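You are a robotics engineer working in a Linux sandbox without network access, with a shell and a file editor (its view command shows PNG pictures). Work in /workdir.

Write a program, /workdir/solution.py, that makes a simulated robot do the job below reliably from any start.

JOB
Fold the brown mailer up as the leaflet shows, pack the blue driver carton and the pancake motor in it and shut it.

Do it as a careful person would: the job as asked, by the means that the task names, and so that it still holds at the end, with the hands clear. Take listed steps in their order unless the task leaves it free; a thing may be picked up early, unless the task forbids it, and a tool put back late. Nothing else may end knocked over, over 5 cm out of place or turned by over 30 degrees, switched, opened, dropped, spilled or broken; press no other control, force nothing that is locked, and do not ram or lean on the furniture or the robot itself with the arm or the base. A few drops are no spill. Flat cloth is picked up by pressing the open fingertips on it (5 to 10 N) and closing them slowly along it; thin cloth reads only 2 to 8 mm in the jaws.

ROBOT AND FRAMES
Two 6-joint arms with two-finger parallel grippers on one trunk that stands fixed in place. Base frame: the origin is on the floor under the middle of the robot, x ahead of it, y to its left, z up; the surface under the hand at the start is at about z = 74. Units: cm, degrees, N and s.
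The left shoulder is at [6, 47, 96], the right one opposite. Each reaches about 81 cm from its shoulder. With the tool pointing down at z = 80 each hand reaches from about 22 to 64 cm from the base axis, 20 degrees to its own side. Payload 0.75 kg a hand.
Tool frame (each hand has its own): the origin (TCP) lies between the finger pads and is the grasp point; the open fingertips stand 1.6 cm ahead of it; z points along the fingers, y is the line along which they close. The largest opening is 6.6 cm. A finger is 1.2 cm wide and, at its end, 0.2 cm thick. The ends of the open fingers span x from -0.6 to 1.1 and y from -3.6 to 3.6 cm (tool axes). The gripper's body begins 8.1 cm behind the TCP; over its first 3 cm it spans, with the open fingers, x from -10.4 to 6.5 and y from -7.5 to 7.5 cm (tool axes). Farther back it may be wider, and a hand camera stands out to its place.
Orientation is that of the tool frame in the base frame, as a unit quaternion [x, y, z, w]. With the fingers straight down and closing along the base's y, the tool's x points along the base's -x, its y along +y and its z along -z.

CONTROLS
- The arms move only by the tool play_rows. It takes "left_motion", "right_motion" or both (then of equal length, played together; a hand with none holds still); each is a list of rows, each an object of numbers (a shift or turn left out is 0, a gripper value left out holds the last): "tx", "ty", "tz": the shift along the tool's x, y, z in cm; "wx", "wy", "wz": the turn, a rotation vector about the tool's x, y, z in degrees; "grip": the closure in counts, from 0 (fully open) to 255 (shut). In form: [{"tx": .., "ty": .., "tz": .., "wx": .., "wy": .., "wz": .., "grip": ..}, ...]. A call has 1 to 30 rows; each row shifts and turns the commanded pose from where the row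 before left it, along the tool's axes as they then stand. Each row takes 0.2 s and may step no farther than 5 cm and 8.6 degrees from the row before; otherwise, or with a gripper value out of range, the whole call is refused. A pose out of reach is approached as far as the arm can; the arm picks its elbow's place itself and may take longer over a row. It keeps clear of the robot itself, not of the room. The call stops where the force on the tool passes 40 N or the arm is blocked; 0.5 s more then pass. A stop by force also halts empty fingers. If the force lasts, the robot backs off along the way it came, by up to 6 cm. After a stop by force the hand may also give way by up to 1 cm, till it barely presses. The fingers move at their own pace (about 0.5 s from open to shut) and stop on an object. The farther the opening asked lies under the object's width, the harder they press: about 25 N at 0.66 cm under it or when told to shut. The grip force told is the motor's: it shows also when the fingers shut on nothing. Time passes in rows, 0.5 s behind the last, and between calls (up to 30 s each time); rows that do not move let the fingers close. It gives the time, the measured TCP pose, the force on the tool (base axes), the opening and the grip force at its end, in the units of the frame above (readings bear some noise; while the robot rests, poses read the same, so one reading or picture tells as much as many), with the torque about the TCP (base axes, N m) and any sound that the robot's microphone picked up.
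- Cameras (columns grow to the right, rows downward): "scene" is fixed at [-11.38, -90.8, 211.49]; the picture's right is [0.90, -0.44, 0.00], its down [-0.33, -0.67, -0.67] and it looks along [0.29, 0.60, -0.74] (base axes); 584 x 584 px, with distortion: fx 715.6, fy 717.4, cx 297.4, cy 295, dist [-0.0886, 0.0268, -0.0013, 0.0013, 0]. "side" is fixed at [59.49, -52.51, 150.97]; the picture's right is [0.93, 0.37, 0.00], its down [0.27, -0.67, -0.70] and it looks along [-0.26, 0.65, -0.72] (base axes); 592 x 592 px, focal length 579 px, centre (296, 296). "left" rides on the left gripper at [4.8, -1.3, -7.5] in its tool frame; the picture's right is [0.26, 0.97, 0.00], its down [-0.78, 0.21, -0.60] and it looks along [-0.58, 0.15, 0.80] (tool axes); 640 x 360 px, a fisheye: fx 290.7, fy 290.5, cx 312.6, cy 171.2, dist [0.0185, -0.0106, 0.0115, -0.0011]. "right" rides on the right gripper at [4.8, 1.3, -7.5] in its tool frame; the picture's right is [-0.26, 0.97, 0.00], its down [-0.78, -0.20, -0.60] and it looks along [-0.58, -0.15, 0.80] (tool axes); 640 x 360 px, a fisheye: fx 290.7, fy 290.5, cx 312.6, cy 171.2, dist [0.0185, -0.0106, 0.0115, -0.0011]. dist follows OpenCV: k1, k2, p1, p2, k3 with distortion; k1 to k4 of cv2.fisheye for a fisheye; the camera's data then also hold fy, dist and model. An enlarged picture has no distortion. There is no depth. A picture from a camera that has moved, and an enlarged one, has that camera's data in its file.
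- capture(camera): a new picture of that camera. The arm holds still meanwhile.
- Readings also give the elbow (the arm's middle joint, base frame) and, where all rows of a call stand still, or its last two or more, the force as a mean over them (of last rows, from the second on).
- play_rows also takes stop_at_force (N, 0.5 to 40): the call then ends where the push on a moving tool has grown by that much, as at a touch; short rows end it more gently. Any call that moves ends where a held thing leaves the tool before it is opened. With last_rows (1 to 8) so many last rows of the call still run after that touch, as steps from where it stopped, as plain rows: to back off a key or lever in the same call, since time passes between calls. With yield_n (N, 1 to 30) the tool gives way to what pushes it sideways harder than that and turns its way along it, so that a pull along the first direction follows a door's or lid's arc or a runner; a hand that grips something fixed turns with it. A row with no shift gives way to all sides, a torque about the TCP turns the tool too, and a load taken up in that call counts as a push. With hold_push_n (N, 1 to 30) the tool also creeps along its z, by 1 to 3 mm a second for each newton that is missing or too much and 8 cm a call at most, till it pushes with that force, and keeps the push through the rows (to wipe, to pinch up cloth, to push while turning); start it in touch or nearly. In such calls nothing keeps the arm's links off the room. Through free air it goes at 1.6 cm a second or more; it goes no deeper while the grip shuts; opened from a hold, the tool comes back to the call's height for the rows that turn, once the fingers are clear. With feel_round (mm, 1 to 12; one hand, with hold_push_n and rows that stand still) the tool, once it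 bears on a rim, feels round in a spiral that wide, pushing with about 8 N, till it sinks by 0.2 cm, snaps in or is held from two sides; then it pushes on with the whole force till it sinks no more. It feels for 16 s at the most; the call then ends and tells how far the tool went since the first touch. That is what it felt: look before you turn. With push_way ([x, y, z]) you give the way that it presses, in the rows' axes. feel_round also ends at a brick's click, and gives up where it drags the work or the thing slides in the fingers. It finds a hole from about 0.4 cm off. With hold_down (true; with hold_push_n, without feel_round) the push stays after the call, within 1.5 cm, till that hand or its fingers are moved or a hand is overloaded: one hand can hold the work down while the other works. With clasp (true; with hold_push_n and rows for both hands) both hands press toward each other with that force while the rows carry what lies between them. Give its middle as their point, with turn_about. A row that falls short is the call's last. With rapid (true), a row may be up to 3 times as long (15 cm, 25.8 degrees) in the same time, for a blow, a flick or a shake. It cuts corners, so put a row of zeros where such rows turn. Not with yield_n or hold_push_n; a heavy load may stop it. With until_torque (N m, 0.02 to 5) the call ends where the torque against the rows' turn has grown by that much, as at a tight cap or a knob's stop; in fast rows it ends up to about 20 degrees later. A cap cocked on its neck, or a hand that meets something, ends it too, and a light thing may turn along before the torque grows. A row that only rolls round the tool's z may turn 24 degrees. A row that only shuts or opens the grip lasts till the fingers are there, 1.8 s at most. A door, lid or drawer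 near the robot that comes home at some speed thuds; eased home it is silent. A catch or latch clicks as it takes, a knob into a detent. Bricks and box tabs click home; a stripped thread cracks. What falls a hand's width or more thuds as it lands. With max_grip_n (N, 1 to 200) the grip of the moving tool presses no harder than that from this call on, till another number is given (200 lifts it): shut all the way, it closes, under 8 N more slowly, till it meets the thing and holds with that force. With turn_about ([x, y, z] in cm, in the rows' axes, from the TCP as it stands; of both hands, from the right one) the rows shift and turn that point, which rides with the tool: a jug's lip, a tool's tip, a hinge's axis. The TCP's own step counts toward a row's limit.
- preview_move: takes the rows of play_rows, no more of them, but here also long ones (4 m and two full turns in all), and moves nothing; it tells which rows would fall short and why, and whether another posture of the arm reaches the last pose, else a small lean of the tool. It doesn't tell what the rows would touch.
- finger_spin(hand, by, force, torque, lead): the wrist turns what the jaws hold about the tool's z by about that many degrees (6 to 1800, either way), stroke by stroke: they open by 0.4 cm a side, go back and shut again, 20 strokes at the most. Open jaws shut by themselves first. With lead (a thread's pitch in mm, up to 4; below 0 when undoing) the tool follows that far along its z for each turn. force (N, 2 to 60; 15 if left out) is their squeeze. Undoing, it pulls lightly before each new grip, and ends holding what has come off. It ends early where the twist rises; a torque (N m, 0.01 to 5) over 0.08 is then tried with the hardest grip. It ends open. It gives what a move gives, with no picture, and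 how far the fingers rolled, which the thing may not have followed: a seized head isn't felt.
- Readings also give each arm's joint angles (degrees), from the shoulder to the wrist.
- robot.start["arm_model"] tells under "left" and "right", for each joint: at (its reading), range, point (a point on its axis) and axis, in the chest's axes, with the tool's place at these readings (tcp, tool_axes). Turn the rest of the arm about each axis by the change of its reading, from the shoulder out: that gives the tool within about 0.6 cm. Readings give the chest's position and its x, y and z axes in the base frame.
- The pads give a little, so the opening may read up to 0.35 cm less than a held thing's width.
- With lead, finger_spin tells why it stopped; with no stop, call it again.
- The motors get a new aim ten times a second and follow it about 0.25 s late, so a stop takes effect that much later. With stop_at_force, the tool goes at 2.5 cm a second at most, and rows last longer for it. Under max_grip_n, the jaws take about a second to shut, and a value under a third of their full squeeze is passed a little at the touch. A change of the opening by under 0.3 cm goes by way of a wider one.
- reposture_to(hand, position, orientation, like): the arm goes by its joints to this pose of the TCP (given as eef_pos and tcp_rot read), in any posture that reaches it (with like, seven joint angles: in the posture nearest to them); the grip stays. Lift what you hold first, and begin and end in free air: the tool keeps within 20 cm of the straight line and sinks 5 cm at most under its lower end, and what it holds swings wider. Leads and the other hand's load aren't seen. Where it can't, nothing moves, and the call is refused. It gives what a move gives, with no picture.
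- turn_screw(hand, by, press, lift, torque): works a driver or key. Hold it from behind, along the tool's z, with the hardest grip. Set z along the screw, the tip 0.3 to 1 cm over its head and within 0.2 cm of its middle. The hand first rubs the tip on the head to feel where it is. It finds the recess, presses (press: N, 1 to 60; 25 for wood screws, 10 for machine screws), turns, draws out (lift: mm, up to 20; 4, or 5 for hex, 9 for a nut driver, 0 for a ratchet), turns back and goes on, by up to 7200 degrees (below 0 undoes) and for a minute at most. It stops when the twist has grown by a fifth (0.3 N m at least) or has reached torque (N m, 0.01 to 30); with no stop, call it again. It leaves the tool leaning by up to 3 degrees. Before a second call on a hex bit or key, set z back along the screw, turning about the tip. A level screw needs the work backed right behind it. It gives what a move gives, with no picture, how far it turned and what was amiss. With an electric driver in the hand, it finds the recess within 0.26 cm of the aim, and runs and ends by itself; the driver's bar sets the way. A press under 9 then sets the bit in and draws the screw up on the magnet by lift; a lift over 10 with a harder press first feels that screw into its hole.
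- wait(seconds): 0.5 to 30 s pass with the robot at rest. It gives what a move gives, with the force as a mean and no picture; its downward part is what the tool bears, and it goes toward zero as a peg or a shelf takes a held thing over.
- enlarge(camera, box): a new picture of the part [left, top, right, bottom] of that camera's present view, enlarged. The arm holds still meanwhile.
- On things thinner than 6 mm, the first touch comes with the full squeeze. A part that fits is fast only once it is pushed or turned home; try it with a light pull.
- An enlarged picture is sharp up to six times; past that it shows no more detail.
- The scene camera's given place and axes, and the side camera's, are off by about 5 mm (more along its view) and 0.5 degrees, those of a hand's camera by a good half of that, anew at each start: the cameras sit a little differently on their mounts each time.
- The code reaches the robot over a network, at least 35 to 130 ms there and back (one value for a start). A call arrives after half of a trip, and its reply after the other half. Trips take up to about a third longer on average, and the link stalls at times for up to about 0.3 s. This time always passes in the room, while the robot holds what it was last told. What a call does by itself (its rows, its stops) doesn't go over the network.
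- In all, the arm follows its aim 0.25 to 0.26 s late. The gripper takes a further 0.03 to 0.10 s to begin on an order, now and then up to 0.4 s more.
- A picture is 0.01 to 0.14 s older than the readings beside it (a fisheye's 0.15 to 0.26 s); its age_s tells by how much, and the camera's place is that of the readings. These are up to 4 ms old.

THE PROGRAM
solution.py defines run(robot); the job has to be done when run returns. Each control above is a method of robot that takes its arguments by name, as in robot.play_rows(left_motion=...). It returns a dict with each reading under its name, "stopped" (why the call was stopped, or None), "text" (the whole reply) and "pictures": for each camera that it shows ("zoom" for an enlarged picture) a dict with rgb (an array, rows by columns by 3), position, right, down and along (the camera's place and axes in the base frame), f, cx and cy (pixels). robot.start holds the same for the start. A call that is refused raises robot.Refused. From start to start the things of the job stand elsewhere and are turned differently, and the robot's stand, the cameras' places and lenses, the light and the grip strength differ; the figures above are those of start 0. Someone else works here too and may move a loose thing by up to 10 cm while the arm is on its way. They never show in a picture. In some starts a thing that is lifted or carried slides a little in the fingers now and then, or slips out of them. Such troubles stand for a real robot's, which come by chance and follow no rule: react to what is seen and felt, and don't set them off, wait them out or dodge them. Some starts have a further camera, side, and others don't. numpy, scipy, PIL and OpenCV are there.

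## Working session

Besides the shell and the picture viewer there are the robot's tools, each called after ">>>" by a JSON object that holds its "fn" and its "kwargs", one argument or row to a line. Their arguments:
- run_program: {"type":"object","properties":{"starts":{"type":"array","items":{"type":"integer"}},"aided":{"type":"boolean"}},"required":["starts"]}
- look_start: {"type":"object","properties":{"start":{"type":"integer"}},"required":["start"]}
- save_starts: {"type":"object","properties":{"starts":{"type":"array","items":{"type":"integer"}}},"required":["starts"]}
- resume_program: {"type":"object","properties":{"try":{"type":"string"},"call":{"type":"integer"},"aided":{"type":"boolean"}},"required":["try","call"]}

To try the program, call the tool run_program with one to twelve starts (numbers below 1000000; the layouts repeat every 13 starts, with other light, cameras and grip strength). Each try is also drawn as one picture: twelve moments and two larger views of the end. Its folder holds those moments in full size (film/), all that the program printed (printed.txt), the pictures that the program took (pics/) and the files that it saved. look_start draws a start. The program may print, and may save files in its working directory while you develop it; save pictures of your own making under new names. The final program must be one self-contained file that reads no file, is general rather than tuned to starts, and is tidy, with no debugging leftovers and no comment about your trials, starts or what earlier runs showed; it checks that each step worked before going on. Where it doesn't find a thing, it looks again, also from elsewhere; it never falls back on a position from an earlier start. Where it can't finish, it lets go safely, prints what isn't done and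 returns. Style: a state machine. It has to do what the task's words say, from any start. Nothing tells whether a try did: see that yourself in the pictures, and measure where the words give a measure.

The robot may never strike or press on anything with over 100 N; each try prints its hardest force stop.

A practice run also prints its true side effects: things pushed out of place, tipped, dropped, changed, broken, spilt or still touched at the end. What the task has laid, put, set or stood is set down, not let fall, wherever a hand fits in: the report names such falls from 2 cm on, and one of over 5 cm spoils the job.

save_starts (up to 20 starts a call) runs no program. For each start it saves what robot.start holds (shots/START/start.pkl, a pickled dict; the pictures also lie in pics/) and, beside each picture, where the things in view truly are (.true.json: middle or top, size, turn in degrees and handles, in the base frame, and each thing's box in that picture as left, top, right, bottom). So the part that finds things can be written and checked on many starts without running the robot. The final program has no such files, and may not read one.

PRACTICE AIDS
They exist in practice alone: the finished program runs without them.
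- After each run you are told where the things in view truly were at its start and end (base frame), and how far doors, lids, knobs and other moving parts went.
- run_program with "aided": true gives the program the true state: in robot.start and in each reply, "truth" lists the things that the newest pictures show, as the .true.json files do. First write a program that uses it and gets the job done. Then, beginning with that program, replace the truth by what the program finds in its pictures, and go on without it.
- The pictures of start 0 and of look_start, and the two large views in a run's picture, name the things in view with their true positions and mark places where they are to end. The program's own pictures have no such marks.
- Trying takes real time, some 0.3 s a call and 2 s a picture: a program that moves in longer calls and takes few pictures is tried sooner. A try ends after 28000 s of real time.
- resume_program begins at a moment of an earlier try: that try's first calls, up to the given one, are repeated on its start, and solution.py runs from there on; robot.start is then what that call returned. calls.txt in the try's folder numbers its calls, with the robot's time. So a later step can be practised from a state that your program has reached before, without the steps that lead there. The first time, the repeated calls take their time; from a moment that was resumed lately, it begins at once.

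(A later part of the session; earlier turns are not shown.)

View /workdir/runs/114_start77/film.png

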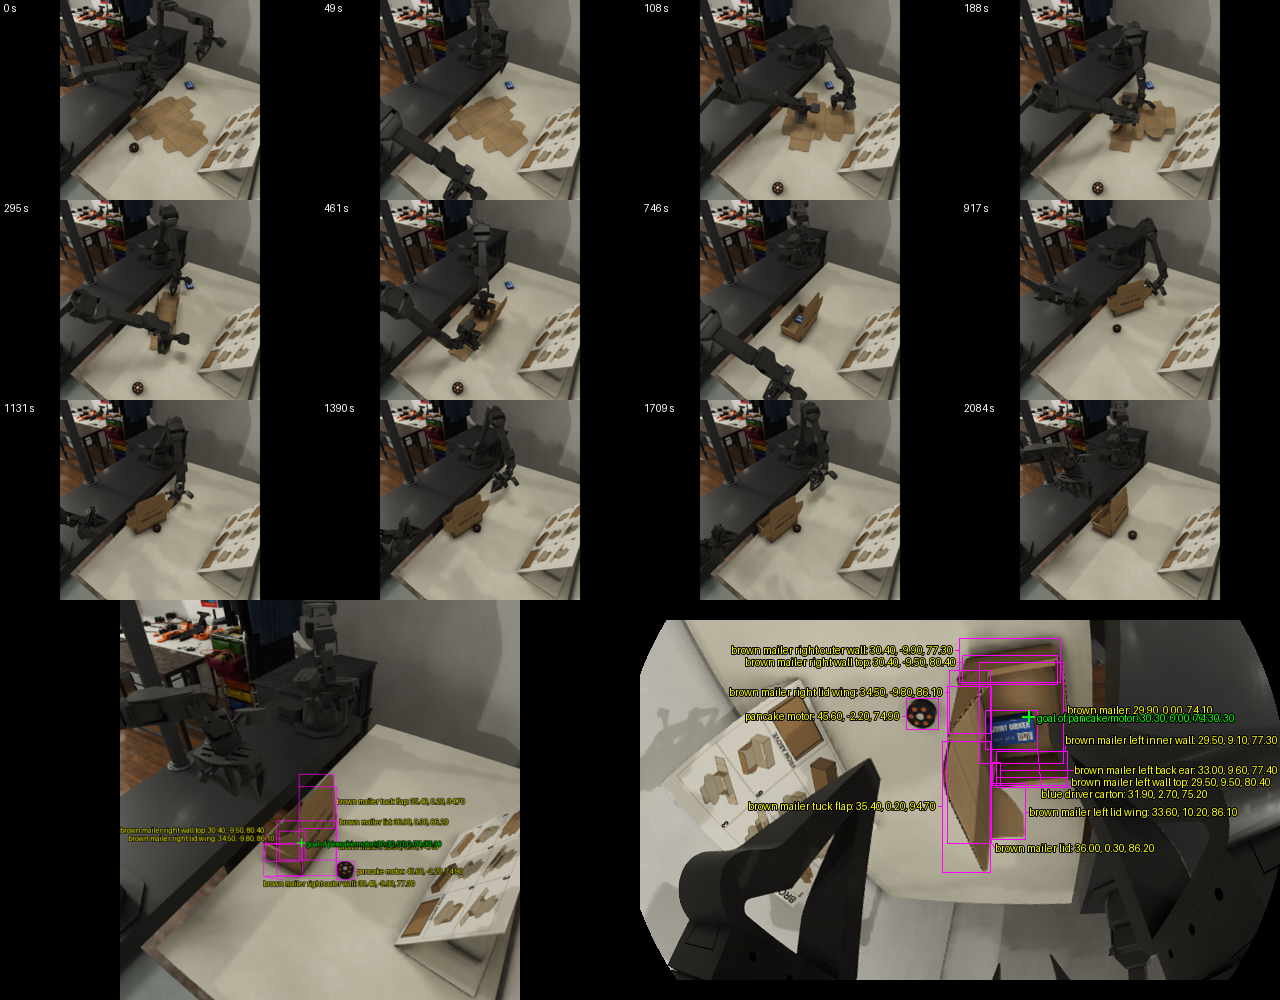

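```bash
cd /workdir && cat src/35_eyes.py; cat dev/p_snap.py; cat dev/b.sh; cat dev/res.py; ls dev; ls runs/114_start77/pics | tail -100 | tr '\n' ' '
```

```text
# ---------------------------------------------------------------- hands and eyes
# Poses are written for the left hand in the mailer's axes and mirrored for the right one.

WIDE = 6.6
TIP = vec(0.4, 0, FINGER_END)
EYE, SIGHT = vec(4.8, -1.3, -7.5), unit((-0.36, 0.09, 0.93))
MIDDLE = vec(34, 6, 0)  # of the part of the table that both hands reach
WORK_PLACE = vec(35.4, 8, 24)  # x, y and turn to which the mailer is brought for raising its walls,
SQUARE_PLACE = vec(36, 0, 0)  # for its ears, sides and wings,
LID_PLACE = vec(33.5, 2.5, 0)  # and for its lid
WALLS = ("front", "back")
SIDE = {"outer": (0, 100), "top": (0, 100), "inner": (0, 135)}


def tilt(out=0, back=0, spin=0):
    """Fingers down, the hand spun about them and then leaning to its own side and toward the robot."""
    return turn((-out, -back, 0)) @ rz(spin) @ DOWN


def pad(gap):
    """The end of one finger's pad; the sign of gap picks the finger."""
    return TIP + vec(0, gap / 2, 0)


def closure(gap):
    return 255 * (1 - gap / WIDE)


def other(hand):
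    return HANDS[hand == "left"]


Sighting = namedtuple("Sighting", "hand q mount view")


def camera_pose(sighting, cal):
    """Where a hand's camera really was."""
    p, R = true_pose(sighting.hand, sighting.q, cal)
    return p + R @ (sighting.mount[0] + cal[6:9]), R @ turn(cal[9:12]) @ sighting.mount[1]


def fit_arms(sightings, blank, cal):
    """Both arms' calibrations and the blank's place from pictures of the flat blank, and how far each picture disagrees."""
    doubt = np.r_[np.tile(np.repeat((3, 3, 0.3, 0.3, 0.1, 0.3, 0.4), 3), 2), 3, 3, 3]
    play = np.diag(np.repeat((0.025, 0.05), 3) ** 2)
    whiten = [np.linalg.cholesky(np.linalg.inv(2 * aim(s.view, blank) + play)).T for s in sightings]
    centre, x = blank.point(0, 0, 0), np.r_[cal["left"], cal["right"], 0, 0, 0]

    def miss(s, x):
        (eye, axes), Q = camera_pose(s, x[:21]), rz(x[23])
        return np.r_[eye - centre - vec(*x[21:23], 0) - Q @ (s.view.eye - centre), turn_of(axes @ (Q @ s.view.axes).T)]

    for softness in (60, 30, 15, 8, 5, 4):
        information, pull, misses = np.diag(doubt ** -2.0), -x / doubt ** 2, []
        for s, W in zip(sightings, whiten):
            own = np.r_[21 * HANDS.index(s.hand) + np.arange(21), 42:45]
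            now = W @ miss(s, x[own])
            slopes = np.array([W @ miss(s, x[own] + step) - now for step in 0.01 * np.eye(24)]).T / 0.01
            weight = 1 / (1 + now @ now / softness ** 2)
            information[np.ix_(own, own)] += weight * slopes.T @ slopes
            pull[own] -= weight * slopes.T @ now
            misses.append(np.linalg.norm(now))
        x = x + np.linalg.solve(information, pull)
    return dict(left=x[:21], right=x[21:42]), Mailer(*blank.place + x[42:]), np.array(misses)


class Eyes(Rig):
    """The robot with what it knows of the mailer."""

    def __init__(self, robot):
        super().__init__(robot)
        self.box = Mailer(*MIDDLE)
        self.scene = None
        self.scene_fix = np.zeros(3), np.eye(3)
        self.holder = None
        self.loose = {}

    def way(self, hand, point, attitude, tip=TIP, grip=None, push=(0, 0, 0), off=0):
        """The pose that puts the tool's point tip there, or off cm short of it."""
        M = np.diag([1, SIGN[hand], 1])
        R = self.box.axes @ M @ attitude @ M
        return Way(self.box.point(*M @ point) - R @ M @ tip - off * R[:, 2], R, grip, self.box.axes @ M @ push)

    def where(self, hand, tip=TIP):
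        """Where the tool's point tip is, in the terms of way."""
        M = np.diag([1, SIGN[hand], 1])
        p, R = self.arms[hand].pose
        return M @ self.box.axes.T @ (p + R @ M @ tip - self.box.point(0, 0, 0))

    def go(self, hand, path, speed=3.0, **options):
        self.move({hand: path}, speed, **options)

    def travel(self, paths, **options):
        """A long move through the air."""
        self.move(paths, 4, free=True, swing=True, **options)

    def sighting(self, hand):
        view, arm = View(self.call("capture", camera=hand)["pictures"][hand]), self.arms[hand]
        p, R = arm.tcp
        sighting = Sighting(hand, arm.q, (R.T @ (view.eye - p), R.T @ view.axes), view)
        view.eye, view.axes = camera_pose(sighting, arm.cal)
        return sighting

    def overview(self, centre, size):
        """The scene camera's enlarged picture of what lies within size of centre."""
        height, width = self.scene.rgb.shape[:2]
        half = min(size * self.scene.shot["f"] / np.linalg.norm(centre - self.scene.eye), width / 2 - 1, height / 2 - 1)
        x, y = np.clip(self.scene.project(centre), half, (width - 1 - half, height - 1 - half))
        part = [int(x - half), int(y - half), int(x + half), int(y + half)]
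        view = View(self.call("enlarge", camera="scene", box=part)["pictures"]["zoom"])
        view.eye, view.axes = view.eye + self.scene_fix[0], self.scene_fix[1] @ view.axes
        return view

    def facing(self, hand, target, distance, attitude):
        """The pose in which the hand's camera has the target in free view."""
        return self.way(hand, target, attitude, EYE + distance * SIGHT, OPEN)

    def learn_arms(self, aside):
        """Look round the table's middle, or aside of it, for the blank, and learn from it where the hands and the cameras really are."""
        self.box, self.scene = Mailer(*MIDDLE + (0, aside, 0)), View(self.call("capture", camera="scene")["pictures"]["scene"])
        sightings = []
        for u, v, distance, *lean in ((0, 2, 42, 10, 10, -90), (0, 11, 26, 56, -10, -75), (0, 15, 25, 52, 5, 0), (0, 19, 25, 22, 8, 85),
                                      (10, 14, 27, 10, 26, 20), (5, 13, 27, 25, -20, -30), (8, 9, 24, 25, 15, -60), (4, 4, 36, 10, 8, -90)):
            self.travel({hand: self.facing(hand, vec(u, v, 0), distance, tilt(*lean)) for hand in HANDS}, rest=1)
            sightings += [self.sighting(hand) for hand in HANDS]
        overview = self.overview(self.box.point(6, 2, 0), 36)
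        blank = locate([overview] + [s.view for s in sightings[:2] + sightings[-2:]], self.box, 18, 60)
        cal = {hand: arm.cal for hand, arm in self.arms.items()}
        for part in (sightings[:2] + sightings[-4:], sightings):
            cal, blank, misses = fit_arms(part, blank, cal)
            for s in sightings:
                s.view.eye, s.view.axes = camera_pose(s, cal[s.hand])
        print("cal", blank.place, misses, "\n", cal["left"], "\n", cal["right"])  #D
        if max(np.sum(misses[0::2] > 5), np.sum(misses[1::2] > 5)) > 2 or not self.fits([s.view for s in sightings[-2:]], blank):
            raise Trouble("the pictures of the blank don't agree")
        for hand, arm in self.arms.items():
            arm.cal = cal[hand]
        self.box = blank
        aim(overview, blank, np.repeat((0.6, 0.7), 3))
        self.scene_fix = overview.eye - overview.told[0], overview.axes @ overview.told[1].T

    @staticmethod
    def fits(views, box):
        borne_out, possible, astray = agreement(views, box)[1:].sum(0)
        return borne_out > max(40, 0.58 * possible) and astray < 0.06 * possible

    def lookout(self, hand, shift=0):
        target = vec(2, 4, 8) if self.box.angles["back"] > 50 else vec(5, 5, 0)
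        return self.facing(hand, target, 38 + shift / 3, tilt(8 + shift, 12 - shift, -90))

    def side_view(self, hand):
        """A picture of a side flap from beyond its end, in which its slope shows."""
        self.travel({hand: self.facing(hand, vec(0, 19, 1), 22, tilt(52, 5))}, rest=1)
        return self.sighting(hand).view

    def look(self, *taken):
        """Raise the free hands and see how the mailer stands now; self.loose names the creases that have been worked on."""
        free = [hand for hand in HANDS if hand != self.holder]
        for shift in (0, 14):
            self.travel({hand: self.lookout(hand, shift) for hand in free}, rest=1)
            views = [self.overview(self.box.point(4, 0, 6), 27 + shift), *(self.sighting(hand).view for hand in free), *taken]
            box = self.make_out(views)
            if self.fits(views, box):
                self.box, self.loose = box, {}
                return
        raise Trouble("the mailer isn't seen clearly")

    def make_out(self, views):
        """Track the mailer; if the pictures don't bear that out, search farther, and free the creases of the panels that are amiss."""
        box = track(views, self.box, self.loose)
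        if not self.fits(views, box):
            print("poor fit", agreement(views, box).sum(0))  #D
            box = likeliest(views, [box, track(views, locate(views, self.box, 12, 35), self.loose)], self.box)
        amiss = agreement(views, box) @ (-3, 1, 2) > 8
        amiss[0] = False
        more = {name: limits for name, limits in self.unlocked().items() if amiss[moved_by([name])].any() and name not in self.loose}
        if amiss.any(): print("amiss", [n for n, a in zip(HINGES, amiss) if a], list(more))  #D
        return likeliest(views, [box, track(views, box, {**more, **self.loose})], self.box) if more else box

    def unlocked(self):
        """The creases that can still move by themselves or by a knock, with their limits."""
        angles = self.box.angles
        loose = {"front": (0, 110), "back": (0, 110), "lid": (-10, 95), "tuck": (-20, 115)}
        if angles["back"] < 40:
            loose["floor"] = (0, 25)
        for side in HANDS:
            loose[side + " wing"] = (-20, 130)
            loose.update({f"{side} {name}": limits for name, limits in SIDE.items()})
            if angles[side + " outer"] > 80:
                loose.update(front=(70, 95), back=(70, 95))
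            else:
                loose.update({f"{side} {wall} ear": (-45, 135) for wall in WALLS})
        return loose

    def downward(self, hand, at, distance):
        """Look at a place on the table from above."""
        R, M = DOWN @ ry(6), np.diag([1, SIGN[hand], 1])
        self.travel({hand: Way(vec(*at[:2], TABLE + 1) - R @ M @ (EYE + distance * SIGHT), R, OPEN)}, rest=1)
        return self.sighting(hand).view

    def search(self, thing):
        """Look over the table till the thing is seen."""
        side = SIGN[thing.hand]
        place = find(self.overview(vec(38, 5 + 28 * side, TABLE), 32), thing)
        for at in ((38, 5 + 31 * side), (48, 5 + 36 * side), (32, 5 + 22 * side), (46, 5 + 10 * side), (32, 5 + 42 * side)):
            if place is None:
                place = find(self.downward(thing.hand, at, 44), thing)
        if place is None:
            place = find(self.overview(vec(38, 5, TABLE), 60), thing)
        if place is None:
            raise Trouble(f"the {thing.name} isn't to be seen")
        return place
def run(robot):
    seen={}
    for r in (robot.capture(camera='left'),robot.capture(camera='right'),robot.enlarge(camera='scene',box=[200,220,380,400])):
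        for t in r.get('truth',[]): seen[t['name']]=t
    for n,t in seen.items(): print(n,t.get('now'),t['centre'] if n=='brown mailer' else '',t.get('yaw') if n=='brown mailer' else '',t.get('tilt') if n=='brown mailer' else '')
#!/bin/bash
# dev build; extra python lines as arguments
cd /workdir; cat src/00_head.py dev/pre.py src/10_arm.py src/20_mailer.py src/3*.py src/4*.py dev/dbg.py > solution.py; for l in "$@"; do echo "$l" >> solution.py; done
import sys,pickle,glob
def pts(name): return pickle.load(open(glob.glob(f'/workdir/runs/{name}')[0]+'/points.pkl','rb'))
if len(sys.argv)<3: print([(p['n'],p['state']) for p in pts(sys.argv[1])]); sys.exit()
import numpy as np
L=[[p for p in pts(a) if p['n']==int(n)][-1] for a,n in zip(sys.argv[1::2],sys.argv[2::2])]
print('RESUME='+repr(L).replace('np.float64','float'))
L.py
L2.py
b.sh
c1.py
c2.py
c3.py
c4.py
cal_all.pkl
calfix.py
cam.py
dbg.py
e1.py
e10.py
e11.py
e2.py
e3.py
e4.py
e5.py
e6.py
e7.py
e8.py
e9.py
ed.py
ev.py
ev2.py
ev_all.pkl
ev_all.txt
ev_margin.pkl
ev_margin.txt
ev_once.pkl
ev_shade.pkl
ev_shade.txt
final.py
final_104.py
fp.py
geo.py
kin.py
lib0.py
lib1.py
lk.py
m.py
mock.py
model.py
o.sh
ov.py
p_ear.py
p_roll.py
p_snap.py
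p_sprung.py
pr.sh
pre.py
proj.py
r.py
res.py
roll.py
s1.py
s2.py
s3.py
s4.py
src_104
sum.py
t1.py
t2.py
t3.py
t4.py
t5.py
t6.py
t7.py
t8.py
t9.py
v.py
x1.py
x2.py
x_ears.py
x_once.py
290_left.json 290_left.png 291_right.json 291_right.png 298_zoom.json 298_zoom.png 299_left.json 299_left.png 308_left.json 308_left.png 311_zoom.json 311_zoom.png 312_left.json 312_left.png 330_zoom.json 330_zoom.png 331_left.json 331_left.png 332_right.json 332_right.png 334_left.json 334_left.png 347_left.json 347_left.png 350_right.json 350_right.png 360_zoom.json 360_zoom.png 361_left.json 361_left.png 362_right.json 362_right.png 365_right.json 365_right.png 369_right.json 369_right.png 371_zoom.json 371_zoom.png 373_right.json 373_right.png 380_zoom.json 380_zoom.png 381_left.json 381_left.png 382_right.json 382_right.png 385_right.json 385_right.png 389_right.json 389_right.png 391_zoom.json 391_zoom.png 393_right.json 393_right.png 405_zoom.json 405_zoom.png 406_left.json 406_left.png 407_right.json 407_right.png 410_right.json 410_right.png 414_right.json 414_right.png 416_zoom.json 416_zoom.png 418_right.json 418_right.png 431_right.json 431_right.png 434_zoom.json 434_zoom.png 435_left.json 435_left.png 436_right.json 436_right.png 593_zoom.json 593_zoom.png 594_left.json 594_left.png 595_right.json 595_right.png 726_zoom.json 726_zoom.png 727_left.json 727_left.png 728_right.json 728_right.png 857_zoom.json 857_zoom.png 858_left.json 858_left.png 859_right.json 859_right.png 982_zoom.json 982_zoom.png 983_left.json 983_left.png 984_right.json 984_right.png 
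```

```bash
cd /workdir && python3 -c "
import cv2,numpy as np
d='runs/114_start77/pics/'
L=['350_right','373_right','391_zoom','393_right','405_zoom','407_right','416_zoom','418_right','431_right']
ims=[]
for n in L:
    im=cv2.imread(d+n+'.png'); im=cv2.resize(im,(480,int(480*im.shape[0]/im.shape[1]))) if 'right' in n else cv2.resize(im,(270,270))
    c=np.zeros((270,480,3),np.uint8); c[:im.shape[0],:im.shape[1]]=im[:270]; cv2.putText(c,n,(5,15),0,0.5,(0,255,255)); ims.append(c)
cv2.imwrite('pics/a.png',np.vstack([np.hstack(ims[i:i+3]) for i in (0,3,6)]))
"; sed -n '296,345p' runs/114_start77/calls.txt | tr '\n' ';'; sed -n '/^class Thing/,$p;/^Thing/,$p' src/30_sight.py; grep -n "CARTON\b" src/2* src/30*
```

```text
296 724.4 s play_rows;297 727.6 s play_rows;298 729.2 s play_rows;299 733.9 s play_rows;300 734.0 s capture;301 736.0 s play_rows;302 740.3 s play_rows;303 740.4 s capture;304 742.2 s play_rows;305 743.6 s play_rows;306 746.0 s play_rows;307 747.2 s play_rows;308 748.4 s play_rows;309 753.2 s play_rows;310 754.2 s play_rows;311 758.1 s play_rows;312 758.2 s enlarge;313 758.3 s capture;314 758.5 s capture;315 760.2 s play_rows;316 762.5 s play_rows;317 762.6 s capture;318 764.6 s play_rows;319 765.4 s play_rows;320 767.4 s play_rows;321 767.5 s capture;322 769.4 s play_rows;323 769.5 s enlarge;324 773.6 s play_rows;325 773.7 s capture;326 775.5 s play_rows;327 776.9 s play_rows;328 780.5 s play_rows;329 785.5 s play_rows;330 789.6 s play_rows;331 789.7 s enlarge;332 789.8 s capture;333 790.0 s capture;334 791.7 s play_rows;335 794.0 s play_rows;336 794.1 s capture;337 796.1 s play_rows;338 796.9 s play_rows;339 799.0 s play_rows;340 799.1 s capture;341 801.0 s play_rows;342 801.1 s enlarge;343 805.2 s play_rows;344 805.3 s capture;345 807.1 s play_rows;Thing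 = namedtuple("Thing", "name hand length width parking")
MOTOR = Thing("pancake motor", "right", 4.8, 4.8, (47, -34))
CARTON = Thing("driver carton", "left", 7.2, 4.6, (42, 47))
THICK = 1.8


def shows_hub(view, at):
    """The motor's bright hub tells it from card in deep shadow."""
    spots = grid(*[np.linspace(-0.8, 0.8, 9)] * 2, [TABLE + THICK]) + (*at, 0)
    return view.read(view.tone * (1 - view.card), view.project(spots)).max() > 0.3


def find(view, thing):
    """The thing's place and turn if the picture shows all of it lying flat, else None."""
    red, green = view.rgb[..., 0], view.rgb[..., 1]
    if thing is CARTON:
        mark = body = ramp(-view.warmth, 0.2, 0.3)
    else:
        mark = ramp((red - green) / (red + green + 20), 0.12, 0.18)
        body = np.maximum(mark, (1 - view.card) * ramp(view.tone, 0.36, 0.26))
    step, corner = 0.125, vec(18, -48)
    pixels = view.project(grid(np.arange(corner[0], 64, step), np.arange(corner[1], 66, step), [TABLE + THICK / 2]).reshape(368, -1, 3))
    body, mark = (view.read(body, pixels) > 0.5).astype(np.uint8), view.read(mark, pixels)
    body = cv2.morphologyEx(body, cv2.MORPH_CLOSE, cv2.getStructuringElement(cv2.MORPH_ELLIPSE, (9, 9)))
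    for hole in cv2.findContours(body, cv2.RETR_LIST, cv2.CHAIN_APPROX_SIMPLE)[0]:
        if cv2.contourArea(hole) * step ** 2 < 20:
            cv2.drawContours(body, [hole], -1, 1, -1)
    body = cv2.morphologyEx(body, cv2.MORPH_OPEN, cv2.getStructuringElement(cv2.MORPH_ELLIPSE, (7, 7) if thing is MOTOR else (3, 3)))
    found = []
    for contour in cv2.findContours(body, cv2.RETR_LIST, cv2.CHAIN_APPROX_SIMPLE)[0]:
        rectangle = cv2.minAreaRect(contour)
        column, row = rectangle[0]
        at = corner + step * vec(row, column)
        smear = THICK * np.linalg.norm(at - view.eye[:2]) / (view.eye[2] - TABLE)
        excess = step * np.sort(rectangle[1]) - (thing.width, thing.length)
        colour = mark[max(0, int(row) - 14):int(row) + 15, max(0, int(column) - 14):int(column) + 15].mean()
        if -0.5 < excess.min() and excess.max() < 0.6 + smear and colour > 0.01 and body[int(row), int(column)] \
                and cv2.contourArea(contour) * step ** 2 > 0.65 * thing.width * thing.length and (thing is CARTON or shows_hub(view, at)):
            corners = cv2.boxPoints(rectangle)
            dy, dx = max(corners[1] - corners[0], corners[2] - corners[1], key=np.linalg.norm)
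            found.append((colour, *at, 0 if thing is MOTOR else wrap(2 * np.degrees(np.arctan2(dy, dx))) / 2))
    return vec(*max(found)[1:]) if found else None
src/30_sight.py:327:CARTON = Thing("driver carton", "left", 7.2, 4.6, (42, 47))
src/30_sight.py:340:    if thing is CARTON:
src/30_sight.py:362:                and cv2.contourArea(contour) * step ** 2 > 0.65 * thing.width * thing.length and (thing is CARTON or shows_hub(view, at)):
```

View /workdir/pics/a.png

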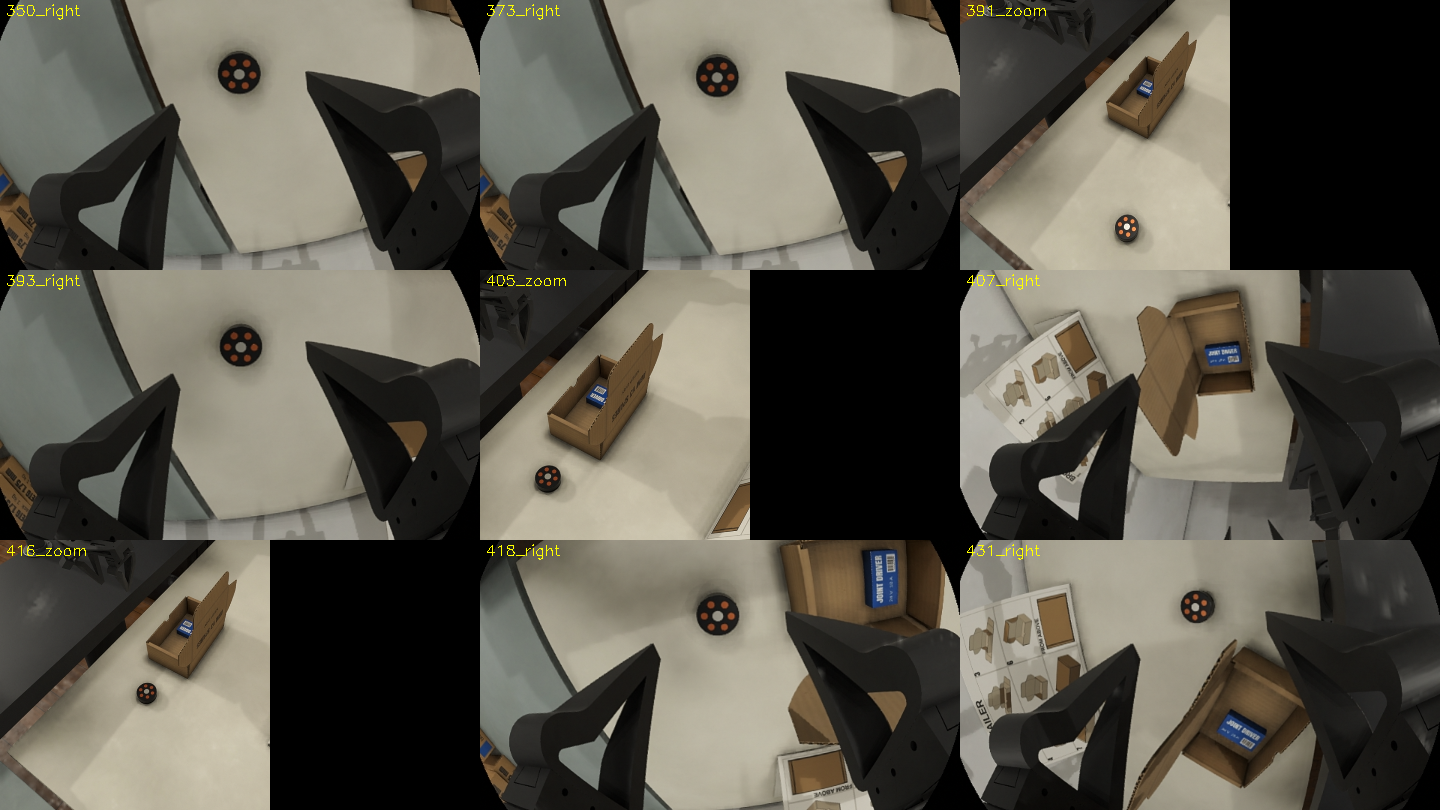

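```bash
cd /workdir && grep -l "slipped out\|held well\|came down" runs/*/out.txt | while read f; do echo "== $f"; grep -B7 "slipped out\|held well\|came down" $f | grep -v "LOOK\|inspect\|astray" | cut -c1-70 | tr '\n' '|' | sed 's/stopped in//g; s/the held thing left the t[a-z]*//g; s/pancake //g;s/driver //g'| cut -c1-700; echo; done; cp dev/p_snap.py solution.py
```

```text
== runs/093_start1/out.txt
--- moving the motor aside 1|hover motor [ 26.5  -22.44   0.  ] [ 26.56 -22.62   0.  ]|gap 4.72|gap 4.72|--- moving the carton aside 1|hover carton [39.81 40.71 -5.19] [40.02 40.6  -4.76]|gap 0.01|clear_table: the carton isn't held well|

== runs/093_start9/out.txt
gap 4.72|[296 761s] down 4.72 | r e=[-0.15 -0.05  0.14] F=[1 1 2]|--- packing the carton 1|hover carton [37.16 46.08  7.27] [37.25 46.01  7.59]|gap 0.0|pack: the carton isn't held well|

== runs/098_start0/out.txt
gap 4.69|gap 4.69|[296 785s] down 4.69 | r e=[-0.16 -0.03 -0.09] F=[1 1 2]|--- packing the carton 1|hover carton [41.81 47.19  0.  ] [41.88 47.19  0.  ]|gap 0.0|pack: the carton isn't held well|

== runs/098_start11/out.txt
--- finding the mailer 1|cal [ 34.77   6.13 -20.26] [ 0.66  1.01  0.95 76.16  0.35 40.75  0.47 | [ 1.21  0.67  0.01 -2.39  0.1  -0.7   0.08  0.08 -0.28  0.09  0.14 -0| [ 1.96  0.45 -0.08 -6.87  2.39  0.85 -0.43 -0.04  0.44 -0.05 -0.08  0|--- moving the motor aside 1|hover motor [ 30.5  -21.19   0.  ] [ 30.56 -21.25   0.  ]|gap 0.01|clear_table: the motor isn't held well|

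== runs/098_start6/out.txt
cal [31.53  7.08  4.48] [0.26 0.64 1.26 1.42 0.71 0.49 1.54 1.14 1.82 | [-0.58 -0.23 -0.47  1.25 -0.57  2.36 -0.02  0.14  0.02 -0.1   0.02 -0| [-1.22 -0.18 -0.69  4.94 -0.91  0.4   0.31 -0.05 -0.45  0.01 -0.29  0|--- moving the motor aside 1|hover motor [ 30.19 -22.44   0.  ] [ 30.19 -22.44   0.  ]|gap 4.69|gap 3.68|clear_table: the motor isn't held well|

== runs/099_start20/out.txt
 [ 0.32 -0.14 -0.12 -1.65  1.35  0.95  0.27 -0.07 -0.02 -0.15  0.05 -0| [ 0.78  0.45  0.35 -2.04 -0.32  0.36  0.2   0.1  -0.33 -0.11 -0.14 -0|--- moving the motor aside 1|hover motor [ 35.14 -25.18   0.  ] [ 35.31 -25.19   0.  ]|gap 4.7|gap 4.7|STOP 34  row 10 (right hand): ; |clear_table: the motor has slipped out|

== runs/099_start21/out.txt
   NOTE 285 heard: click, click|[285 730s] seated | l e=[-0.1  0.  -0.2] F=[-2  0 25] | r e=[0.39 0.2 |[289 746s] seated | l e=[-0.03  0.05 -0.24] F=[-2  1 25] | r e=[-0.03 |--- packing the motor 1|hover motor [ 46.94 -34.12   0.  ] [ 47.12 -34.19   0.  ]|gap 0.0|pack: the motor isn't held well|

== runs/101_start26/out.txt
   NOTE 300 heard: click, click|[300 789s] seated | l e=[-0.21  0.04 -0.11] F=[-1  2 26] | r e=[0.35 0|[304 805s] seated | l e=[-0.12  0.04 -0.22] F=[ 0  0 24] | r e=[-0.02 |--- packing the motor 1|hover motor [ 47.09 -34.01   0.  ] [ 47.25 -34.06   0.  ]|gap 0.03|pack: the motor isn't held well|

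== runs/101_start29/out.txt
[324 841s] seated | l e=[-0.2  -0.06 -0.19] F=[-2 -1 23] | r e=[-0.05 |--- packing the motor 1|hover motor [ 46.82 -34.28   0.  ] [ 47.06 -34.31   0.  ]|gap 4.73|gap 4.73|STOP 336  row 19 (right hand): ;|pack: the motor has slipped out|

== runs/103_start37/out.txt
--- finding the mailer 1|cal [ 34.91   6.22 -20.05] [0.45 1.19 0.92 1.26 0.45 0.56 0.49 1.9  0.| [ 1.03  0.6  -0.04 -2.43  0.12 -0.76  0.16 -0.02 -0.08 -0.05 -0.08  0| [ 1.83  0.21 -0.18 -6.95  2.54  0.55 -0.02  0.04 -0.01 -0.   -0.49  0|--- moving the motor aside 1|hover motor [ 30.62 -20.99   0.  ] [ 30.81 -21.06   0.  ]|gap 0.0|clear_table: the motor isn't held well|

== runs/103_start41/out.txt
--- finding the mailer 1|cal [33.16 12.71 10.69] [0.8  0.46 1.4  0.69 0.86 0.52 1.45 0.74 1.37 | [-0.11  0.05 -0.66  0.34  0.72  3.68 -0.32 -0.07 -0.15  0.05 -0.16 -0| [ 0.13 -0.15 -0.71 -0.28  0.66  0.62  0.14  0.11  0.06 -0.41 -0.1  -0|--- moving the motor aside 1|hover motor [ 32.47 -24.22   0.  ] [ 32.56 -24.25   0.  ]|gap 0.0|clear_table: the motor isn't held well|

== runs/105_start60/out.txt
   NOTE 276 heard: click, click|[276 654s] seated | l e=[-0.23 -0.06 -0.29] F=[-2  2 26] | r e=[0.4  0|[280 670s] seated | l e=[-0.17 -0.01 -0.32] F=[-4  2 23] | r e=[-0.23 |--- packing the carton 1|hover carton [34.62 44.93  2.73] [34.6  44.92  2.86]|gap 0.0|pack: the carton isn't held well|

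== runs/105_start62/out.txt
 [-0.86 -0.19  0.12  3.6  -0.66 -4.14 -0.26 -0.07 -0.04 -0.08 -0.2   0| [-0.27  0.04 -0.02  0.09  0.95 -0.2  -0.16  0.23  0.03 -0.23 -0.27 -0|--- moving the motor aside 1|hover motor [ 30.61 -25.77   0.  ] [ 30.88 -25.88   0.  ]|gap 4.71|gap 4.71|STOP 34  row 12 (right hand): ; |clear_table: the motor has slipped out|

== runs/105_start66/out.txt
--- finding the mailer 1|cal [32.85 14.3  19.88] [0.34 0.61 1.88 1.29 1.26 0.74 0.88 0.97 1.29 | [-1.54 -0.3   0.64  2.47  1.69 -0.46  0.01  0.14 -0.31  0.21 -0.13 -0| [ 0.03 -0.1   0.28  2.3  -1.92  0.81  0.45  0.12 -0.19  0.05 -0.34  0|--- moving the motor aside 1|hover motor [ 26.49 -22.69   0.  ] [ 26.72 -22.59   0.  ]|gap 0.03|clear_table: the motor isn't held well|

== runs/114_start77/out.txt
[295 723s] down 4.44 | l e=[-0.08 -0.06 -0.04] F=[-1  1  3]|--- packing the motor 1|hover motor [ 46.98 -34.24   0.  ] [ 47.06 -34.25   0.  ]|gap 4.71|gap 4.87|STOP 308  row 3 (right hand): ; |pack: the motor has slipped out|--|--- packing the motor 2|hover motor [ 46.62 -34.12   0.  ] [ 46.94 -34.31   0.  ]|gap 0.02|pack: the motor isn't held well|--|--- packing the motor 3|hover motor [ 50.22 -29.71   0.  ] [ 50.56 -29.62   0.  ]|gap 4.74|gap 4.74|gap 4.74|STOP 350  row 9 (right hand): ; |pack: the motor has slipped out|
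```

>>> {"fn": "resume_program", "kwargs": {
  "try": "114_start77",
  "call": 372,
  "aided": true
}}

```text
start 77: the program ran to its end; ended at 854 s after 3 calls; force stops 0; side effects: spare motor is still touched; spare motor was dropped, not set down; pancake motor was let fall 6 cm into its place; picture: runs/115_start77/film.png
truly, at the start (base frame, cm): brown mailer middle [34.0, 8.1, 74.1], turned -111.0 degrees; blue driver carton middle [34.6, 42.7, 74.9], turned -46.0 degrees; brown mailer inside top [34.4, 8.0, 74.3], turned -111.0 degrees; pancake motor middle [32.8, -19.6, 74.9], turned -107.0 degrees; brown mailer right outer wall middle [29.5, -4.0, 74.1], turned to -0.0 degrees (shut 90.0, open 0.0); brown mailer right wall top middle [28.2, -7.3, 74.1], turned to 0.0 degrees (shut 90.0, open 0.0); brown mailer right front ear middle [21.4, -0.1, 74.1], turned to -0.0 degrees (shut 90.0, open 0.0); brown mailer right inner wall middle [27.0, -10.5, 74.1], turned to 0.0 degrees (shut 90.0, open 0.0); brown mailer right back ear middle [38.1, -6.3, 74.1], turned to 0.0 degrees (shut 90.0, open 0.0); brown mailer front wall middle [25.6, 11.3, 74.1], turned to 0.0 degrees (shut 90.0, open 0.0); brown mailer back wall middle [42.5, 4.9, 74.1], turned to -0.0 degrees (shut 90.0, open 0.0); brown mailer right lid wing middle [47.0, -8.5, 74.1], turned to 0.0 degrees (shut 90.0, open 0.0); brown mailer left inner wall middle [41.0, 26.8, 74.1], turned to 0.0 degrees (shut 90.0, open 0.0); brown mailer lid middle [50.8, 1.8, 74.1], turned to -0.0 degrees (shut 90.0, open 0.0); brown mailer left outer wall middle [38.6, 20.3, 74.1], turned to -0.0 degrees (shut 90.0, open 0.0); brown mailer left front ear middle [30.0, 22.6, 74.1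], turned to -0.0 degrees (shut 90.0, open 0.0)
truly, at the end (base frame, cm): brown mailer middle [36.0, 0.1, 74.1], turned -89.0 degrees; blue driver carton middle [35.3, 3.2, 75.2], turned -179.0 degrees; brown mailer inside top [36.4, 0.1, 74.3], turned -89.0 degrees; pancake motor middle [36.2, -18.9, 76.8], turned 75.0 degrees; brown mailer right outer wall middle [36.2, -9.7, 77.3], turned to 89.5 degrees (shut 90.0, open 0.0); brown mailer right wall top middle [36.2, -9.4, 80.4], turned to 92.7 degrees (shut 90.0, open 0.0); brown mailer right inner wall middle [36.2, -9.0, 77.3], turned to 86.7 degrees (shut 90.0, open 0.0); brown mailer right back ear middle [39.7, -9.3, 77.4], turned to 89.5 degrees (shut 90.0, open 0.0); brown mailer right front ear middle [32.7, -9.4, 77.4], turned to 89.5 degrees (shut 90.0, open 0.0); brown mailer right lid wing middle [42.7, -10.8, 86.2], turned to 1.3 degrees (shut 90.0, open 0.0); brown mailer back wall middle [42.2, 0.3, 77.3], turned to 85.2 degrees (shut 90.0, open 0.0); brown mailer front wall middle [29.9, 0.0, 77.3], turned to 85.3 degrees (shut 90.0, open 0.0); brown mailer lid middle [42.5, 0.3, 86.2], turned to 3.9 degrees (shut 90.0, open 0.0); brown mailer tuck flap middle [42.7, 0.3, 94.7], turned to 0.5 degrees (shut 90.0, open 0.0); brown mailer left inner wall middle [35.8, 9.3, 77.3], turned to 86.2 degrees (shut 90.0, open 0.0); brown mailer left wall top middle [35.8, 9.7, 80.4], turned to 93.2 degrees (shut 90.0, open 0.0)
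truly, parts that move: brown mailer right outer wall turns from 90 (shut) to 0 (open) degrees: -0 at the start, -0.1 to 91.2 on the way, 89.5 at the end; brown mailer right wall top turns from 90 (shut) to 0 (open) degrees: 0 at the start, -0.4 to 94.2 on the way, 92.7 at the end; brown mailer right front ear turns from 90 (shut) to 0 (open) degrees: -0 at the start, -28.4 to 153.8 on the way, 89.5 at the end; brown mailer right inner wall turns from 90 (shut) to 0 (open) degrees: 0 at the start, -0.4 to 124.6 on the way, 86.7 at the end; brown mailer right back ear turns from 90 (shut) to 0 (open) degrees: 0 at the start, -22.3 to 154.5 on the way, 89.5 at the end; brown mailer front wall turns from 90 (shut) to 0 (open) degrees: 0 at the start, 0 to 147.2 on the way, 85.3 at the end; brown mailer back wall turns from 90 (shut) to 0 (open) degrees: -0 at the start, -0 to 146 on the way, 85.2 at the end; brown mailer right lid wing turns from 90 (shut) to 0 (open) degrees: 0 at the start, 0 to 3.1 on the way, 1.3 at the end
brown mailer None [36.0, 0.1, 74.1] -89.0 0
blue driver carton None   
brown mailer inside None   
pancake motor None   
brown mailer right outer wall 89.5   
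brown mailer right wall top 92.7   
brown mailer right inner wall 86.7   
brown mailer right back ear 89.5   
brown mailer right front ear 89.5   
brown mailer right lid wing 1.3   
brown mailer back wall 85.2   
brown mailer front wall 85.3   
brown mailer lid 3.9   
brown mailer tuck flap 0.5   
brown mailer left inner wall 86.2   
brown mailer left wall top 93.2
```

>>> {"fn": "resume_program", "kwargs": {
  "try": "114_start77",
  "call": 373,
  "aided": true
}}

```text
start 77: the program ran to its end; ended at 861 s after 3 calls; force stops 0; side effects: spare motor is still touched; picture: runs/116_start77/film.png
truly, at the start (base frame, cm): brown mailer middle [34.0, 8.1, 74.1], turned -111.0 degrees; blue driver carton middle [34.6, 42.7, 74.9], turned -46.0 degrees; brown mailer inside top [34.4, 8.0, 74.3], turned -111.0 degrees; pancake motor middle [32.8, -19.6, 74.9], turned -107.0 degrees; brown mailer right outer wall middle [29.5, -4.0, 74.1], turned to -0.0 degrees (shut 90.0, open 0.0); brown mailer right wall top middle [28.2, -7.3, 74.1], turned to 0.0 degrees (shut 90.0, open 0.0); brown mailer right front ear middle [21.4, -0.1, 74.1], turned to -0.0 degrees (shut 90.0, open 0.0); brown mailer right inner wall middle [27.0, -10.5, 74.1], turned to 0.0 degrees (shut 90.0, open 0.0); brown mailer right back ear middle [38.1, -6.3, 74.1], turned to 0.0 degrees (shut 90.0, open 0.0); brown mailer front wall middle [25.6, 11.3, 74.1], turned to 0.0 degrees (shut 90.0, open 0.0); brown mailer back wall middle [42.5, 4.9, 74.1], turned to -0.0 degrees (shut 90.0, open 0.0); brown mailer right lid wing middle [47.0, -8.5, 74.1], turned to 0.0 degrees (shut 90.0, open 0.0); brown mailer left inner wall middle [41.0, 26.8, 74.1], turned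 to 0.0 degrees (shut 90.0, open 0.0); brown mailer lid middle [50.8, 1.8, 74.1], turned to -0.0 degrees (shut 90.0, open 0.0); brown mailer left outer wall middle [38.6, 20.3, 74.1], turned to -0.0 degrees (shut 90.0, open 0.0); brown mailer left front ear middle [30.0, 22.6, 74.1], turned to -0.0 degrees (shut 90.0, open 0.0)
truly, at the end (base frame, cm): brown mailer middle [30.9, 1.5, 74.1], turned -119.0 degrees; blue driver carton middle [31.8, 4.5, 75.2], turned 151.0 degrees; brown mailer inside top [31.3, 1.3, 74.3], turned -119.0 degrees; pancake motor middle [36.4, -26.9, 77.5], turned -103.0 degrees; brown mailer right lid wing middle [31.2, -11.3, 86.2], turned to 1.5 degrees (shut 90.0, open 0.0); brown mailer right back ear middle [29.4, -8.6, 77.4], turned to 89.5 degrees (shut 90.0, open 0.0); brown mailer right outer wall middle [26.2, -7.2, 77.3], turned to 89.5 degrees (shut 90.0, open 0.0); brown mailer right wall top middle [26.3, -6.9, 80.4], turned to 92.7 degrees (shut 90.0, open 0.0); brown mailer right inner wall middle [26.5, -6.6, 77.3], turned to 86.7 degrees (shut 90.0, open 0.0); brown mailer right front ear middle [23.2, -5.2, 77.4], turned to 89.5 degrees (shut 90.0, open 0.0); brown mailer back wall middle [36.3, -1.5, 77.3], turned to 85.2 degrees (shut 90.0, open 0.0); brown mailer lid middle [36.6, -1.7, 86.2], turned to 4.6 degrees (shut 90.0, open 0.0); brown mailer tuck flap middle [36.6, -1.7, 94.7], turned to 0.5 degrees (shut 90.0, open 0.0); brown mailer left lid wing middle [41.9, 8.0, 86.2], turned to 0.8 degrees (shut 90.0, open 0.0); brown mailer left wall top middle [35.5, 9.8, 80.4], turned to 93.2 degrees (shut 90.0, open 0.0); brown mailer front wall middle [25.5, 4.4, 77.3], turned to 85.3 degrees (shut 90.0, open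 0.0)
truly, parts that move: brown mailer right outer wall turns from 90 (shut) to 0 (open) degrees: -0 at the start, -0 to 89.5 on the way, 89.5 at the end; brown mailer right wall top turns from 90 (shut) to 0 (open) degrees: 0 at the start, 0 to 92.7 on the way, 92.7 at the end; brown mailer right front ear turns from 90 (shut) to 0 (open) degrees: -0 at the start, -0 to 89.5 on the way, 89.5 at the end; brown mailer right inner wall turns from 90 (shut) to 0 (open) degrees: 0 at the start, 0 to 86.7 on the way, 86.7 at the end; brown mailer right back ear turns from 90 (shut) to 0 (open) degrees: 0 at the start, 0 to 89.5 on the way, 89.5 at the end; brown mailer front wall turns from 90 (shut) to 0 (open) degrees: 0 at the start, 0 to 85.3 on the way, 85.3 at the end; brown mailer back wall turns from 90 (shut) to 0 (open) degrees: -0 at the start, -0 to 85.2 on the way, 85.2 at the end; brown mailer right lid wing turns from 90 (shut) to 0 (open) degrees: 0 at the start, 0 to 1.5 on the way, 1.5 at the end
brown mailer None [30.9, 1.5, 74.1] -119.0 0
blue driver carton None   
brown mailer inside None   
pancake motor None   
brown mailer right lid wing 1.5   
brown mailer right outer wall 89.5   
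brown mailer right wall top 92.7   
brown mailer right inner wall 86.7   
brown mailer back wall 85.2   
brown mailer lid 4.6   
brown mailer tuck flap 0.5   
brown mailer left lid wing 0.8   
brown mailer left wall top 93.2   
brown mailer left front ear 89.5   
brown mailer front wall 85.3   
brown mailer left outer wall 89.5   
brown mailer right back ear 89.5   
brown mailer right front ear 89.5
```

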